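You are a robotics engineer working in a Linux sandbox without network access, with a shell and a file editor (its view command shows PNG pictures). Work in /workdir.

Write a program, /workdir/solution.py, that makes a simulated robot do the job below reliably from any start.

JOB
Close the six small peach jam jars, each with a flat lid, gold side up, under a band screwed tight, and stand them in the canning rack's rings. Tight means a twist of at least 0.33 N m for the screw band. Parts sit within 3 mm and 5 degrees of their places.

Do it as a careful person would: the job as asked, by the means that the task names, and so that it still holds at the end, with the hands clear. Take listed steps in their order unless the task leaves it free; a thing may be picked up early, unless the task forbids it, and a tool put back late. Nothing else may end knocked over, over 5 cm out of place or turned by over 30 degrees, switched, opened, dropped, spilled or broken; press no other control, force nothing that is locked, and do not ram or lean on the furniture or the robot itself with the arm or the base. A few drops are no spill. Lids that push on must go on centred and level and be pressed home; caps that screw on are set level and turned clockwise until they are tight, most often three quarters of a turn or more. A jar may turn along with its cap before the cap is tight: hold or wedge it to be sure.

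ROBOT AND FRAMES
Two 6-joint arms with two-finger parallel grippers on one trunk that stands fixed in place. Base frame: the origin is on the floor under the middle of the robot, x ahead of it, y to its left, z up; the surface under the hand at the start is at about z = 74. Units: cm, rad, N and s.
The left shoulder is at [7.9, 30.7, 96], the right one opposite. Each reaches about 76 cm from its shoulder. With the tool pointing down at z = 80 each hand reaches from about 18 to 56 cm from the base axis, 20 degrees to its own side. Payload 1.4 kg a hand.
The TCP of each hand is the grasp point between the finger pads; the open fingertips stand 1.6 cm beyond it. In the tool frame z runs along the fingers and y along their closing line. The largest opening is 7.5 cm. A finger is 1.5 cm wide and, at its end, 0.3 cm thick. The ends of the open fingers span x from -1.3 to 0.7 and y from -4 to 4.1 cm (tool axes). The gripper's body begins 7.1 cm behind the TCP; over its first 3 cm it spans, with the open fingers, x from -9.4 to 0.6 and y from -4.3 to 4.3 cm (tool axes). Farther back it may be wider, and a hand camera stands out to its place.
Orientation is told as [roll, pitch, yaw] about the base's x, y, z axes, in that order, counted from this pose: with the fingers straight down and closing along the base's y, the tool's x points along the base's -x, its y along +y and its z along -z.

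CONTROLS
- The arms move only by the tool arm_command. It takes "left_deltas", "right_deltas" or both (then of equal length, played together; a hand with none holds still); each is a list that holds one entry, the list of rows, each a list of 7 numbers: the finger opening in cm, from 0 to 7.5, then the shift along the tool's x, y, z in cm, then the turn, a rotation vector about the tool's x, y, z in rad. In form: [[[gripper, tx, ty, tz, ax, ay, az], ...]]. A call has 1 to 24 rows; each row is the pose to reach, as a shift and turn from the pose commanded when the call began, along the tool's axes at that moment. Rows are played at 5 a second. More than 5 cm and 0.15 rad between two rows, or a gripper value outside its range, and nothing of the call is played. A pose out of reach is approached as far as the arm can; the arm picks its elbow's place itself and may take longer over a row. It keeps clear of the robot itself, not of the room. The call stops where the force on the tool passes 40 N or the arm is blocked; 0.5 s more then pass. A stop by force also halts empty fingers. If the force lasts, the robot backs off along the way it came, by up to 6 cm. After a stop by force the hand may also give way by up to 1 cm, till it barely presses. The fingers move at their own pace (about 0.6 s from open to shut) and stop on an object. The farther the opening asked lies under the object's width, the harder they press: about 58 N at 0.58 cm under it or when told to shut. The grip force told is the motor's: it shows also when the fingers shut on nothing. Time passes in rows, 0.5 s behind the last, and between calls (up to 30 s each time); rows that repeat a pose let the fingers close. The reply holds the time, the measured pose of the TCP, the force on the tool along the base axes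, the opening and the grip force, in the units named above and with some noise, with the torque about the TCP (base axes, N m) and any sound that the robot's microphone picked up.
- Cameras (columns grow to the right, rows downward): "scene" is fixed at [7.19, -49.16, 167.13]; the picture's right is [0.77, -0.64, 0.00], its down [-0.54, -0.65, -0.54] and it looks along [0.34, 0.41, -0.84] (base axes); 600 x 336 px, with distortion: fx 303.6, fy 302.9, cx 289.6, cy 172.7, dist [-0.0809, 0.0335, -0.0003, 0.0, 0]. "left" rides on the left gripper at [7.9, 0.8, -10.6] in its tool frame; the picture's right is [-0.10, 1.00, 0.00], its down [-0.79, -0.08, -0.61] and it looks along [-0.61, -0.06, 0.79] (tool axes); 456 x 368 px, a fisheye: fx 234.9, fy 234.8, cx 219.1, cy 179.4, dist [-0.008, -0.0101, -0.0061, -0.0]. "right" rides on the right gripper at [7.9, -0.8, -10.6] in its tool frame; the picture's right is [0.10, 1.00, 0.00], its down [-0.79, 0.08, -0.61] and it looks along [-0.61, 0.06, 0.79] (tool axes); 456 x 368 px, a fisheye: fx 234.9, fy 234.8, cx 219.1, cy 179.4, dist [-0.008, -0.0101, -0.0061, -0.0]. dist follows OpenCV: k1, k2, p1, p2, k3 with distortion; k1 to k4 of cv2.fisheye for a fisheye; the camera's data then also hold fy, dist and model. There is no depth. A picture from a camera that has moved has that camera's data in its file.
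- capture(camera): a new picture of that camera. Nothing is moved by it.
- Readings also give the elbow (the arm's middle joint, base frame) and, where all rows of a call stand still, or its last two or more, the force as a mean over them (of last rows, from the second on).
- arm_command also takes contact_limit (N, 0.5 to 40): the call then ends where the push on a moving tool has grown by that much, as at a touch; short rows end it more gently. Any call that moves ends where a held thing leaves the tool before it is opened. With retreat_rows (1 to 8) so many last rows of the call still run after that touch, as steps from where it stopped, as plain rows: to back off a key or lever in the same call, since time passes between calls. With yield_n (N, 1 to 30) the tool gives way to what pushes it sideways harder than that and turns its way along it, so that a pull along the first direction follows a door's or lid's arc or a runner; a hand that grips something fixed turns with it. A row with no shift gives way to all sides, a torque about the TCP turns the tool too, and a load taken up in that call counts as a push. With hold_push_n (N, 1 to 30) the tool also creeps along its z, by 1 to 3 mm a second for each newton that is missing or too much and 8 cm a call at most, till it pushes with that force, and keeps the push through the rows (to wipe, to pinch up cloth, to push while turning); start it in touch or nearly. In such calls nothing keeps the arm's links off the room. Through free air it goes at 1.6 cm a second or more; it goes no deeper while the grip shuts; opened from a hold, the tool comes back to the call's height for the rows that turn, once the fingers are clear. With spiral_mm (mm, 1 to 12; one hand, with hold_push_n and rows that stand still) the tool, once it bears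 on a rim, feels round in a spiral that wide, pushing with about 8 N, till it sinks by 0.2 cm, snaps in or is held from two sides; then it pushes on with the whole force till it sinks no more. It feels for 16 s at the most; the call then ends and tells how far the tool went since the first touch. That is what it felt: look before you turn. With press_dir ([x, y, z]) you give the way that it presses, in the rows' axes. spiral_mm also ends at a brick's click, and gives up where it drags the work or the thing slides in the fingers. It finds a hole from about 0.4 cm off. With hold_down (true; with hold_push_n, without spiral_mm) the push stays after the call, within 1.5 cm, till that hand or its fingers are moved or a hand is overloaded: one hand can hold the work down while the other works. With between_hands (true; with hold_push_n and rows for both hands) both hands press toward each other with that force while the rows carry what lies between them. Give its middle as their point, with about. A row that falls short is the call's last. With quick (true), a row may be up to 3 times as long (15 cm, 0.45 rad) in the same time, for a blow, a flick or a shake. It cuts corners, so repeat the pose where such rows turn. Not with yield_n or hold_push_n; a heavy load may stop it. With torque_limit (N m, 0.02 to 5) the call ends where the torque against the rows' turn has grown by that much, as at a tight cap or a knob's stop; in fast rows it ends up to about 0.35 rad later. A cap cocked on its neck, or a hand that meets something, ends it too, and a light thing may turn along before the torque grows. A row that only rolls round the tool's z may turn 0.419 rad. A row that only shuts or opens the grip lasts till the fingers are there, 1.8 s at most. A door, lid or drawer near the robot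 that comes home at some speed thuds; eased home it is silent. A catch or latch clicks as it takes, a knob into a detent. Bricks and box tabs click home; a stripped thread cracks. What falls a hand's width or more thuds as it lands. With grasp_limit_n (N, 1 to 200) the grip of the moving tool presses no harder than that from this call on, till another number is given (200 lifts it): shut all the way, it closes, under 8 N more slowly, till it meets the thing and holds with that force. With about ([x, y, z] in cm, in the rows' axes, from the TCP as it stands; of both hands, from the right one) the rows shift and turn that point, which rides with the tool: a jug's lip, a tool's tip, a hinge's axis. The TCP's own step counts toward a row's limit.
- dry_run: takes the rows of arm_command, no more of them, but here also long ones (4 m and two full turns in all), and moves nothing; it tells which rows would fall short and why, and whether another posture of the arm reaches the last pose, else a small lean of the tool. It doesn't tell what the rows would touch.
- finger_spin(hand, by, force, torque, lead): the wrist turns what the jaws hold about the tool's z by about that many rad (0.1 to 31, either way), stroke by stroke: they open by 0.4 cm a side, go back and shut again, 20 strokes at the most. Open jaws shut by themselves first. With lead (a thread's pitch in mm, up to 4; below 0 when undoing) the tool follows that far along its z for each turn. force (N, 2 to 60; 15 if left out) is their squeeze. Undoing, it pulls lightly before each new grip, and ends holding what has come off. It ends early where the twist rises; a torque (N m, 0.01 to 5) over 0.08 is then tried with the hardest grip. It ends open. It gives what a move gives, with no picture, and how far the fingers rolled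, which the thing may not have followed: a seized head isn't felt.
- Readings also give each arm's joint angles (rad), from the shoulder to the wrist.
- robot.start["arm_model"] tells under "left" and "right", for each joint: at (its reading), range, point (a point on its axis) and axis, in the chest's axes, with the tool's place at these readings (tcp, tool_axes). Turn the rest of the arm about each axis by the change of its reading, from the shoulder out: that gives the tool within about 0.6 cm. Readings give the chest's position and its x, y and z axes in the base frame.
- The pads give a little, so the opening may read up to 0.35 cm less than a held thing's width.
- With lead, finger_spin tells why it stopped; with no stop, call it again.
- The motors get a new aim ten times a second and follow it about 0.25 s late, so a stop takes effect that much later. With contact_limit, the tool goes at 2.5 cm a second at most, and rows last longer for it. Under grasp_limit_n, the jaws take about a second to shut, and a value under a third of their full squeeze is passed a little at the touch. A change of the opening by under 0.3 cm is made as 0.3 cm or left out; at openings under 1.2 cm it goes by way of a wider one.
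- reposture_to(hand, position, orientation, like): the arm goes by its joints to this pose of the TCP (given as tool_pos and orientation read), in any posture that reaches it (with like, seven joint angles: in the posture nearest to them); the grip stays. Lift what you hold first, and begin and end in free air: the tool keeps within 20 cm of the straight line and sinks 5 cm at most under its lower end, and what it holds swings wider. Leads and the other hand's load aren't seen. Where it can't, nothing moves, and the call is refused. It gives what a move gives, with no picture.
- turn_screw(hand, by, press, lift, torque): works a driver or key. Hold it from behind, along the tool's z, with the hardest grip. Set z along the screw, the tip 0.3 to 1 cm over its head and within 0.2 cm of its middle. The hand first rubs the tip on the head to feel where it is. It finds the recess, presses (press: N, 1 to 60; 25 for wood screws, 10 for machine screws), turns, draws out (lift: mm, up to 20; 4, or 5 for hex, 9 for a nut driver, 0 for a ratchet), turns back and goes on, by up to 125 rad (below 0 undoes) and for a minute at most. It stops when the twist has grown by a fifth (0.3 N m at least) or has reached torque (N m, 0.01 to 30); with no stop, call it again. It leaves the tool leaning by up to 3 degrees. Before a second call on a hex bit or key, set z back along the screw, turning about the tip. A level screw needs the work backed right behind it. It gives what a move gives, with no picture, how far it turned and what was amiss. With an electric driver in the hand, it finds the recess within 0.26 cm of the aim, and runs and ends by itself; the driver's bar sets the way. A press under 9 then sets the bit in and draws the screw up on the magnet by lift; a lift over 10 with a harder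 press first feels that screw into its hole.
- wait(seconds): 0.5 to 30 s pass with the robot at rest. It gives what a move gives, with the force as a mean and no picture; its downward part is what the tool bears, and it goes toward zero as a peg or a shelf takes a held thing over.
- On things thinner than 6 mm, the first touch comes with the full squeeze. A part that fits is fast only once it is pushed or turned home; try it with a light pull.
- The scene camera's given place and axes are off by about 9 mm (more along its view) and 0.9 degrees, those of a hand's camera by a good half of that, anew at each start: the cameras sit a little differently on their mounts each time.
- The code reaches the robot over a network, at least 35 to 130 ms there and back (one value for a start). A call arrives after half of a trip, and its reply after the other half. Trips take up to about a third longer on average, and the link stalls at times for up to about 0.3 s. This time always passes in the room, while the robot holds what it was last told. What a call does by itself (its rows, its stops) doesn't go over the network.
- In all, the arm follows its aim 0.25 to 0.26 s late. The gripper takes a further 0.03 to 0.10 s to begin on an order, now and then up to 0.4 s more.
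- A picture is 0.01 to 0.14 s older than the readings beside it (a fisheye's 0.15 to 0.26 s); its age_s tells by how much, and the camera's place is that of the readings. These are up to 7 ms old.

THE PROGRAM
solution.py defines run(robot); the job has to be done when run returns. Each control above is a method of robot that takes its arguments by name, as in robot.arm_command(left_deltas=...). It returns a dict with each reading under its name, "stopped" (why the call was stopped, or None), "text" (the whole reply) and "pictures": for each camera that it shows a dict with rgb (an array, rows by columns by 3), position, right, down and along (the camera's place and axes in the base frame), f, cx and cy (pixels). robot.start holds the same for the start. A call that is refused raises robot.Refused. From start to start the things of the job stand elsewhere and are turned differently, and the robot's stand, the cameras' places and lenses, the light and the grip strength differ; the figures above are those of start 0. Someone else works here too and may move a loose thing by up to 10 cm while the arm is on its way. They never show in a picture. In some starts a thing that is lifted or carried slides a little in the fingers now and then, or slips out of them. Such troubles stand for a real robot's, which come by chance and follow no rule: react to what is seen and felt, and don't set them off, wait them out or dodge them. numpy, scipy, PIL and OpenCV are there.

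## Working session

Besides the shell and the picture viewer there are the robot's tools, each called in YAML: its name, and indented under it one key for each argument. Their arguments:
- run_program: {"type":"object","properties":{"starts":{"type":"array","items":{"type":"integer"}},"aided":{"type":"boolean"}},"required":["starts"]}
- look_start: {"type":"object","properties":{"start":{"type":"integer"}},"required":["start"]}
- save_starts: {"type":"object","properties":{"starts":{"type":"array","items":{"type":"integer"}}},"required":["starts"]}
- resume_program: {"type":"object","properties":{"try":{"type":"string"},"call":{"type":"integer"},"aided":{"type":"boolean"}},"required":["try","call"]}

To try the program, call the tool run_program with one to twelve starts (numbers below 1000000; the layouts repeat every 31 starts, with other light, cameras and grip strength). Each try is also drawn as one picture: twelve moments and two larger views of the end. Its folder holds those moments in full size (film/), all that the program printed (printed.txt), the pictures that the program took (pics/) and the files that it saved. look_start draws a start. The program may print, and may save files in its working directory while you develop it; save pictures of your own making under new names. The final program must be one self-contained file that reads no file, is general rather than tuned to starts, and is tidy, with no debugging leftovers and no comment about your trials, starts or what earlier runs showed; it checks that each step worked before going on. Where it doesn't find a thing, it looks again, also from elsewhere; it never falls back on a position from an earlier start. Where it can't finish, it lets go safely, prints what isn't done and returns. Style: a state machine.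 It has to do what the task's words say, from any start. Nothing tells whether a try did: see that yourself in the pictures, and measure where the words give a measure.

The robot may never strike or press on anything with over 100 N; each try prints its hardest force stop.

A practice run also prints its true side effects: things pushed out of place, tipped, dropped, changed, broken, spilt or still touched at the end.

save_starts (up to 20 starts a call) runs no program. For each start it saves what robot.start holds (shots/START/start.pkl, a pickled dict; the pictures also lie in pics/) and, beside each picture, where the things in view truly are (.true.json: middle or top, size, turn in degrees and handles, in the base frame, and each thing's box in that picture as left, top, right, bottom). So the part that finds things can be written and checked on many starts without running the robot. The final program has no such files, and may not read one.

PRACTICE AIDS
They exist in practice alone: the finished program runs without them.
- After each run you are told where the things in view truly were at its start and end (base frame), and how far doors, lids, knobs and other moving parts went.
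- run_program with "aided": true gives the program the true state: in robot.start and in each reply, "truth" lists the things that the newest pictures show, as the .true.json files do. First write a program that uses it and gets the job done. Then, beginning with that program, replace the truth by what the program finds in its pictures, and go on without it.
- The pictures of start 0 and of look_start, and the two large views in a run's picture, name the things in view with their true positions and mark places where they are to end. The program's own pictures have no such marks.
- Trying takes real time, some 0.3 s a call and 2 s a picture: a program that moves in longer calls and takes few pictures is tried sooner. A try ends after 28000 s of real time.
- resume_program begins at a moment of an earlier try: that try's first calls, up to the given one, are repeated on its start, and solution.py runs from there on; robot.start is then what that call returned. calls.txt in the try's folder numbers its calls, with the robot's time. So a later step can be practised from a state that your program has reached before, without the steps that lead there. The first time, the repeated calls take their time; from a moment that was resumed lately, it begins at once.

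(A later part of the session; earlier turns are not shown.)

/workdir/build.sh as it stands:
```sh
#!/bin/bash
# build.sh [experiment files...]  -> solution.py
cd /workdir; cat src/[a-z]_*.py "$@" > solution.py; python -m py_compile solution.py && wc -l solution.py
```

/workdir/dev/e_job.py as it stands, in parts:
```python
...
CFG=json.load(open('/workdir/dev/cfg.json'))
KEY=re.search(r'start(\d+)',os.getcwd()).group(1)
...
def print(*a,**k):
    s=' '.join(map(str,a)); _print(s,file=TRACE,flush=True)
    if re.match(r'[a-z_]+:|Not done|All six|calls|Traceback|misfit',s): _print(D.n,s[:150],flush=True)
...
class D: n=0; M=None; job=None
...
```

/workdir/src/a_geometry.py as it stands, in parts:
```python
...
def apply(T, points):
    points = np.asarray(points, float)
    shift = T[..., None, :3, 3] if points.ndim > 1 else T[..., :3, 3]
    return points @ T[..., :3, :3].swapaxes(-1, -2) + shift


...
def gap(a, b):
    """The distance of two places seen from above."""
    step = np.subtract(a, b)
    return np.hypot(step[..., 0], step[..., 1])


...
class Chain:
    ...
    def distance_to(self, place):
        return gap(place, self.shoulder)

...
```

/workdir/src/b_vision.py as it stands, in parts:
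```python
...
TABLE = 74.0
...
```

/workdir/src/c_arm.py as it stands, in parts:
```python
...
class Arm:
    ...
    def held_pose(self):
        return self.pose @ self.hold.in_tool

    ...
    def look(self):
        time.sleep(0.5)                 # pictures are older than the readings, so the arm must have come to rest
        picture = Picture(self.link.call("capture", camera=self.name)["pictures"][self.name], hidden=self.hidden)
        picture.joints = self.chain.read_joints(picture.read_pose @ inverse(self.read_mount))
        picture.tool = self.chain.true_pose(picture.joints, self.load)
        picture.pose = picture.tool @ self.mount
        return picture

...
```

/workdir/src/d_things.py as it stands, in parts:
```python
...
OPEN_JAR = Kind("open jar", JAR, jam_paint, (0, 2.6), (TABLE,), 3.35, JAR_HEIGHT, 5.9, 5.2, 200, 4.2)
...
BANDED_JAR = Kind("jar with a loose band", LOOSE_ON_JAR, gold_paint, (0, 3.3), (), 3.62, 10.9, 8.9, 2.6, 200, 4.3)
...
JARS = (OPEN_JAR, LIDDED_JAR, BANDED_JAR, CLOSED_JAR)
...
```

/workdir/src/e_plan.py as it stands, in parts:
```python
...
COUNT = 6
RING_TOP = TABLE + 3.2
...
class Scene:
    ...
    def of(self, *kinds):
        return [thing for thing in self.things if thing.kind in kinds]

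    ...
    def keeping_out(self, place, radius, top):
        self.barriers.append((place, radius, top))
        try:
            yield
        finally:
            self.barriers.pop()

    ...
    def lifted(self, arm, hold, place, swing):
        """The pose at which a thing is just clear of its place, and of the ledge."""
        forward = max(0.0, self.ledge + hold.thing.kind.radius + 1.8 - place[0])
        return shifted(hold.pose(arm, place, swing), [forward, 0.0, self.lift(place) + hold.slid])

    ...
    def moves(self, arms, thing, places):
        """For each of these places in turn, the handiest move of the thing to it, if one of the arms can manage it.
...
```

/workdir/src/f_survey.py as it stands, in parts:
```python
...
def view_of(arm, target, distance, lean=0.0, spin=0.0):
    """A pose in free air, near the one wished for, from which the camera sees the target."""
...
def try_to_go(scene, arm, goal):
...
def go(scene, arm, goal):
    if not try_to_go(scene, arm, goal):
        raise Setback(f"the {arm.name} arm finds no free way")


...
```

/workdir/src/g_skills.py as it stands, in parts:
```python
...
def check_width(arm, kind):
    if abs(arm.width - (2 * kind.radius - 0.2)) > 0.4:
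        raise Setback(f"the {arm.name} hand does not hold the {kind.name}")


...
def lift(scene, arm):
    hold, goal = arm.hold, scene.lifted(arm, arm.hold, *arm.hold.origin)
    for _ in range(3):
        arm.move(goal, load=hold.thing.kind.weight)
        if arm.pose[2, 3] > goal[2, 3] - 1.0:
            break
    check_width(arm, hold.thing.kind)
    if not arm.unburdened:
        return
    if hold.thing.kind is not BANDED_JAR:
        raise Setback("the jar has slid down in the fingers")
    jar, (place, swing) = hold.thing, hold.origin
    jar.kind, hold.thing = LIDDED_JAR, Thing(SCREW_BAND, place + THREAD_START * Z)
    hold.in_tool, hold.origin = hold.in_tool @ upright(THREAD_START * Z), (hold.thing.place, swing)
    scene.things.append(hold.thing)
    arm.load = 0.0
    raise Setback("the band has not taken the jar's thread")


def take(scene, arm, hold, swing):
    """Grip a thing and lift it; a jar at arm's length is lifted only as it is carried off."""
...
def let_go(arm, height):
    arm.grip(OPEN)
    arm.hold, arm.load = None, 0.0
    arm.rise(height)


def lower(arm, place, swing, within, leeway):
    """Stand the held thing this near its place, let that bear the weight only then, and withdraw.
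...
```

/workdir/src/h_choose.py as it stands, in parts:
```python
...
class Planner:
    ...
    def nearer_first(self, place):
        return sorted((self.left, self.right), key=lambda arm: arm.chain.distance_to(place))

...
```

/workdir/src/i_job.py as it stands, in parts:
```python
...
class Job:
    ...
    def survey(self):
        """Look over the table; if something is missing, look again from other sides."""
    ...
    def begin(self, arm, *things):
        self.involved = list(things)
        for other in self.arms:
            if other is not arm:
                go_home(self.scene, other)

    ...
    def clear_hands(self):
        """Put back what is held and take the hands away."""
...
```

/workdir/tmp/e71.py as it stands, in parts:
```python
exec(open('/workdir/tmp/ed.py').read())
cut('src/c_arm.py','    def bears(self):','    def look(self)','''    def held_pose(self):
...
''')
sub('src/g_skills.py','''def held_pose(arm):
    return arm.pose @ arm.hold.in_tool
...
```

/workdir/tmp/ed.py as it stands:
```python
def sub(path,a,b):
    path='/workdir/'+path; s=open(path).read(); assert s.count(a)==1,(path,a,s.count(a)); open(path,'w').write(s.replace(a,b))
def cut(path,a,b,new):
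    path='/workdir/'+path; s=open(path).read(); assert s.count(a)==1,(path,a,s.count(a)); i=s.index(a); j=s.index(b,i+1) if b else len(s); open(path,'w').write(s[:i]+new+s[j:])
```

```bash
cd /workdir && cat dev/s_drop.py; cat dev/s_shift.py; sed -n 1,40p src/b_vision.py; sed -n '/^def contour/,/^def find_edges/p' src/b_vision.py; sed -n '/^def tool_axes/,/^class Chain/p' src/a_geometry.py | head -20; ls cache | tr '\n' ' '
```

```text
def script(J):
    sc=J.scene; V=CFG.get('v',{}); rng=np.random.default_rng(int(KEY)+1000*V.get('seed',0))
    def carry_on(state):
        while state is not None and (state.__name__ in('recover','survey','decide','examine') or (state.__name__=='shift' and J.move.hold.thing.slope is not None)) and J.setbacks<6:
            try: state=state()
            except Setback as e:
                print('x:',state.__name__,e); J.setbacks+=1
                for t in J.involved: t.troubles+=1
                J.involved=[]; state=J.recover
    while any(t.doubtful for t in sc.things): J.move=[t for t in sc.things if t.doubtful][0]; J.examine()
    def drop(thing,targets):
        for target in targets:
            m=next(sc.moves(J.planner.nearer_first(thing.place),thing,[target]),None)
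            if m: break
        else: print('x: no drop'); return
        J.begin(m.arm); take(sc,m.arm,m.hold,m.pick); go(sc,m.arm,sc.lifted(m.arm,m.hold,m.place,m.drop)); print('x: drop',thing.kind.name,m.arm.held_pose[:3,3])
        let_go(m.arm,2.0); thing.place=np.r_[m.place[:2],thing.place[2]]; thing.troubles+=1
    def around(c,lo,hi,z):
        for _ in range(30):
            a=rng.uniform(0,2*np.pi); r=rng.uniform(lo,hi); p=np.array([c[0]+r*np.cos(a),c[1]+r*np.sin(a),rng.uniform(*z)])
            if p[0]>sc.front+4 and min(gap(p,j.place) for j in sc.of(*JARS))>9 and abs(p[1]-sc.rack[1,3])<50: yield p
    lids=sorted(sc.of(FLAT_LID),key=lambda t:J.right.chain.distance_to(t.place))
    for k in rng.permutation(5)[:V.get('lids',2)]: drop(lids[k],around(lids[k].place.copy(),2.5,8,(76,82)))
    bands=sorted(sc.of(SCREW_BAND),key=lambda t:J.right.chain.distance_to(t.place))
    for k in range(V.get('bands',1)):
        c=bands[k+2].place if (k+int(KEY))%2 else min(sc.posts,key=lambda p:gap(p,bands[k].place))
        drop(bands[k],around(c.copy(),3.5,6.5,(76,82)))
    carry_on(J.recover)
    for lid in [t for t in sc.of(FLAT_LID) if t.stray]:
        posts=[p for p in sc.posts if all(gap(p,o.place)>7.5 for o in sc.things if o is not lid)]
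        J.move=next(sc.moves(J.planner.nearer_first(lid.place),lid,posts),None); print('x: flat stray',lid.place,lid.slope is not None,J.move is not None)
        if J.move:
            try: J.shift()
            except Setback as e: print('x:',e); J.clear_hands()
    print('x: end',[(t.kind.name,t.place,t.slope is not None) for t in sc.things if t.stray or t.slope is not None],len(sc.of(FLAT_LID)),len(sc.of(SCREW_BAND)))
    for t in sc.things: t.troubles=0
    J.survey(); print('x: after',sc.complete,[(t.kind.name,t.place) for t in sc.things if t.doubtful])
    return None
def script(J):
    G=globals(); rng=np.random.default_rng(int(KEY)); S={'n':0,'blind':False}
    cl=G['centre_lid']; loc=G['locate']
    def centre_lid(scene,arm,lid,jar):
        cl(scene,arm,lid,jar); S['n']+=1
        if S['n']%2==0 and S['n']<7:
            a=rng.uniform(0,2*np.pi); shift=rng.uniform(0.55,0.9)*np.array([np.cos(a),np.sin(a),0]); hold=Hold(lid,0.0)
            along=a-arm.chain.heading_to(lid.place); sw=scene.swings(arm,hold,lid.place)
            if sw:
                nudge(scene,arm,hold,min(sw,key=lambda s:abs(np.sin(s-along))+0.05*abs(s)),shift); loc(scene,arm,lid)
                print('x: lid shifted',lid.place-jar.place); S['blind']=True
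    def locate(scene,arm,thing,axes=(),distance=20.0):
        if S['blind'] and thing.kind is LIDDED_JAR and arm.hold is not None:
            S['blind']=False; p=thing.place.copy(); pic=loc(scene,arm,thing,axes,distance); thing.place=p; return pic
        return loc(scene,arm,thing,axes,distance)
    G['centre_lid']=centre_lid; G['locate']=locate
    return J.decide
# ---------------------------------------------------------------- the things' shapes

TABLE = 74.0
RACK_FLOOR, PLATE = TABLE + 0.55, TABLE + 0.72      # where the jars stand, and where the rack's holes appear
HOLE_PITCH, HOLE_COUNT = 2.0, np.array([14, 9])


class Shape:
    """A round thing as circles (radius, height over its foot): those of its outline and of its bore."""

    def __init__(self, outline, bore=(), on_jar=False):
        self.outline = [circle(*c) for c in outline]
        self.bore = [circle(*c) for c in bore]
        self.on_jar = on_jar            # the outline's lower side merges with the jam, whose flanks count instead
        radius, bottom = outline[0]
        top = max(z for r, z in outline if r == radius)
        self.wall = (FLANK_RADIUS, FLANK_LEVELS) if on_jar else (radius, np.arange(bottom + 0.15, top, 0.15))


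JAR_HEIGHT, JAM_LEVEL, BAND_HEIGHT = 9.8, 9.1, 1.55
LID_SEAT = 9.65         # heights over a jar's foot: of its lid's foot,
THREAD_START = 9.3      # of a band's foot where its thread begins to take,
THREAD_END = 8.6        # and where it is home
THREAD_PITCH = 0.62
FLANK_RADIUS, FLANK_LEVELS = 2.92, np.arange(2.5, 7.3, 0.4)
JAR = Shape([(2.87, JAM_LEVEL)], on_jar=True)     # the glass hardly shows; the jam's top does
LID_ON_JAR = Shape([(3.35, 9.97), (3.34, 10.14)], on_jar=True)
LID = Shape([(3.35, 0.35), (3.34, 0.52)])
BAND_OUTLINE = np.array([(3.62, 0.1), (3.62, 1.3), (3.48, BAND_HEIGHT)])
BAND = Shape(BAND_OUTLINE, [(2.85, BAND_HEIGHT), (3.55, 0.0)])
BAND_ON_JAR, LOOSE_ON_JAR = (Shape(BAND_OUTLINE + [0, level]) for level in (8.67, 9.15))
OPEN_ON_SIDE = Shape([(FLANK_RADIUS, 0.6), (FLANK_RADIUS, 8.0), (2.7, JAM_LEVEL)])
CLOSED_ON_SIDE = Shape([(FLANK_RADIUS, 0.6), (FLANK_RADIUS, 7.6), *(BAND_OUTLINE + [0, 8.67])])


# ---------------------------------------------------------------- pictures

class Picture:
    """A hand camera's picture, with the camera's true pose in the base frame."""

def contour(picture, shape, pose):
    """The points of a thing that make its contour, with the directions that lead off it in the picture."""
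    points, normals = [], []
    for circles, side in ((shape.outline, 1), (shape.bore, -1)):
        if not circles:
            continue
        drawn = [picture.project(apply(pose, c)) for c in circles]
        hull = cv2.convexHull(np.vstack(drawn).astype(np.float32))
        for own, pixels in zip(circles, drawn):
            along = np.roll(pixels, -1, axis=0) - np.roll(pixels, 1, axis=0)
            normal = along[:, ::-1] * [1, -1] / (np.linalg.norm(along, axis=1)[:, None] + 1e-9)
            normal *= side * np.sign(np.sum(normal * (pixels - pixels.mean(0))))
            if side > 0:
                keep = [cv2.pointPolygonTest(hull, tuple(p), True) < 0.05 for p in pixels.tolist()]
            else:
                others = [d.astype(np.float32) for d in drawn if d is not pixels]
                keep = [all(cv2.pointPolygonTest(d, tuple(p), False) > 0 for d in others) for p in pixels.tolist()]
            if shape.on_jar:
                up = picture.project(apply(pose, own + [0, 0, 0.1])) - pixels
                keep = keep & (np.sum(normal * up, axis=1) > -0.1 * np.linalg.norm(up, axis=1))
            points.append(own[keep])
            normals.append(normal[keep])
    (x, y, z), (radius, levels) = apply(inverse(pose), picture.pose[:3, 3]), shape.wall
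    if len(levels) and np.hypot(x, y) > max(z - JAR_HEIGHT if shape.on_jar else 0.5 * (z - levels[-1]), 2 * radius):
        for side in (-1, 1):
            angle = np.arctan2(y, x) + side * np.arccos(radius / np.hypot(x, y))
            out = np.array([np.cos(angle), np.sin(angle), 0.0])
            flank = radius * out + np.outer(levels, [0, 0, 1])
            normal = picture.project(apply(pose, flank + 0.1 * out)) - picture.project(apply(pose, flank))
            points.append(flank)
            normals.append(normal / np.linalg.norm(normal, axis=1)[:, None])
    return np.vstack(points), np.vstack(normals)


def find_edges(picture, pixels, normals, reach):
def tool_axes(heading, lean=0.0, spin=0.0):
    """The tool pointing down, leant forward towards heading and spun clockwise about its own axis."""
    return about("z", heading) @ about("y", -lean) @ TOOL_DOWN @ about("z", spin)


def between(A, B, share):
    turn = Rotation.from_rotvec(np.multiply.outer(share, rotvec(B[:3, :3] @ A[:3, :3].T)))
    return frame(turn.as_matrix() @ A[:3, :3], A[:3, 3] + np.multiply.outer(share, (B - A)[:3, 3]))


def gap(a, b):
    """The distance of two places seen from above."""
    step = np.subtract(a, b)
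    return np.hypot(step[..., 0], step[..., 1])


def ramp(values, low, high):
    return np.clip((values - low) / (high - low), 0, 1)


0.pkl 1.pkl 10.pkl 100.pkl 102.pkl 104.pkl 105.pkl 106.pkl 107.pkl 109.pkl 11.pkl 111.pkl 12.pkl 13.pkl 14.pkl 15.pkl 16.pkl 17.pkl 18.pkl 19.pkl 2.pkl 3.pkl 33.pkl 34.pkl 35.pkl 36.pkl 37.pkl 38.pkl 39.pkl 4.pkl 40.pkl 42.pkl 43.pkl 44.pkl 45.pkl 49.pkl 5.pkl 6.pkl 62.pkl 63.pkl 64.pkl 65.pkl 66.pkl 67.pkl 68.pkl 69.pkl 7.pkl 70.pkl 71.pkl 72.pkl 73.pkl 74.pkl 75.pkl 76.pkl 77.pkl 78.pkl 79.pkl 8.pkl 80.pkl 81.pkl 9.pkl 93.pkl 95.pkl 96.pkl 98.pkl 99.pkl 
```

```bash
cd /workdir && cat > tmp/p.py <<'EOF'
exec(open('tmp/ed.py').read())
p='src/g_skills.py'
sub(p,'''    hold, goal = arm.hold, scene.lifted(arm, arm.hold, *arm.hold.origin)
    for _ in range(3):''','''    hold, goal, width = arm.hold, scene.lifted(arm, arm.hold, *arm.hold.origin), arm.width
    for _ in range(3):''')
sub(p,'''    check_width(arm, hold.thing.kind)
    if not arm.unburdened:
        return
    if hold.thing.kind is not BANDED_JAR:
''','''    check_width(arm, hold.thing.kind)
    if hold.thing.kind in JARS[:2] and arm.width < width - 0.1:         # the fingers have come up to its neck
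        lower(arm, np.r_[arm.held_pose[:2, 3], hold.origin[0][2]], hold.origin[1], 0.5, np.inf)
    elif not arm.unburdened:
        return
    if hold.thing.kind is not BANDED_JAR:
''')
EOF
python tmp/p.py; cat > dev/s_rackdrop.py <<'EOF'
def script(J):
    sc=J.scene; V=CFG.get('v',{}); rng=np.random.default_rng(int(KEY)+1000*V.get('seed',0))
    def step(state):
        try: return state()
        except Setback as e:
            print('x:',state.__name__,e); J.setbacks+=1
            for t in J.involved: t.troubles+=1
            J.involved=[]; return J.recover
    closed=int(KEY) not in V.get('open',[])
    state=J.decide
    while closed and state.__name__!='stand_in_rack': state=step(state)
    jars=[J.jar] if closed else sorted(sc.of(OPEN_JAR),key=lambda t:J.left.chain.distance_to(t.place))
    def targets():
        for _ in range(40):
            p=apply(sc.rack,[rng.uniform(-13,13),rng.uniform(-8.5,8.5),0]); p[2]=RING_TOP+rng.uniform(-0.5,1.0)
            if 1.8<gap(sc.rings,p).min()<4.6: yield p
    for jar in jars[:3]:
        m=next(sc.moves(J.planner.nearer_first(jar.place),jar,targets()),None)
        if not m: continue
        J.begin(m.arm)
        try: take(sc,m.arm,m.hold,m.pick); go(sc,m.arm,sc.lifted(m.arm,m.hold,m.place,m.drop))
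        except Setback as e: print('x:',e); break
        p=m.arm.held_pose[:3,3]; print('x: drop',jar.kind.name,p,'off ring %.1f'%gap(sc.rings,p).min())
        let_go(m.arm,4.0); jar.place=np.r_[p[:2],TABLE]; jar.troubles+=1; break
    J.clear_hands()
    if V.get('collect'):
        J.survey(); print('x: surveyed',[(t.kind.name,t.place,t.fallen is not None) for t in sc.of(*JARS) if gap(t.place,sc.rack[:3,3])<22],len(sc.lost))
        L=[t for P_ in PICS[-14:] for t in P_[-1] or [] if 'jam jar' in t['name']]
        t=min(L,key=lambda t:gap(apply(D.M,t['centre']),jar.place)); c=apply(D.M,t['centre']); print('x: true',c,t['tilt'],'off ring %.1f'%gap(sc.rings,c).min())
        with sc.keeping_out(c,9.0,TABLE+14.5):
            for arm in J.planner.nearer_first(c)[:1]:
                J.begin(arm)
                for spin in (0.0,1.2,-1.2):
                    if try_to_go(sc,arm,view_of(arm,c,24,0.1,spin)): arm.look(); print('x: close',D.n)
        return None
    n0=D.n; state=J.survey
    while state is not None and D.n<n0+V.get('calls',400) and J.setbacks<6:
        state=step(state)
        if state is not None and state.__name__ in('put_lid','put_band') and len(sc.of(*JARS))==COUNT and all(t.fallen is None for t in sc.things): break
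    print('x: end',[(t.kind.name,t.place,t.fallen is not None) for t in sc.of(*JARS) if gap(t.place,sc.rack[:3,3])<22],len(sc.lost))
    return None
EOF
echo '{"cache":true,"extra":false,"max_calls":900,"max_setbacks":6,"script":"s_rackdrop.py","v":{"collect":true,"open":[0,2,5,9]}}' > dev/cfg.json; ./build.sh dev/e_job.py
```

```text
2623 solution.py
```

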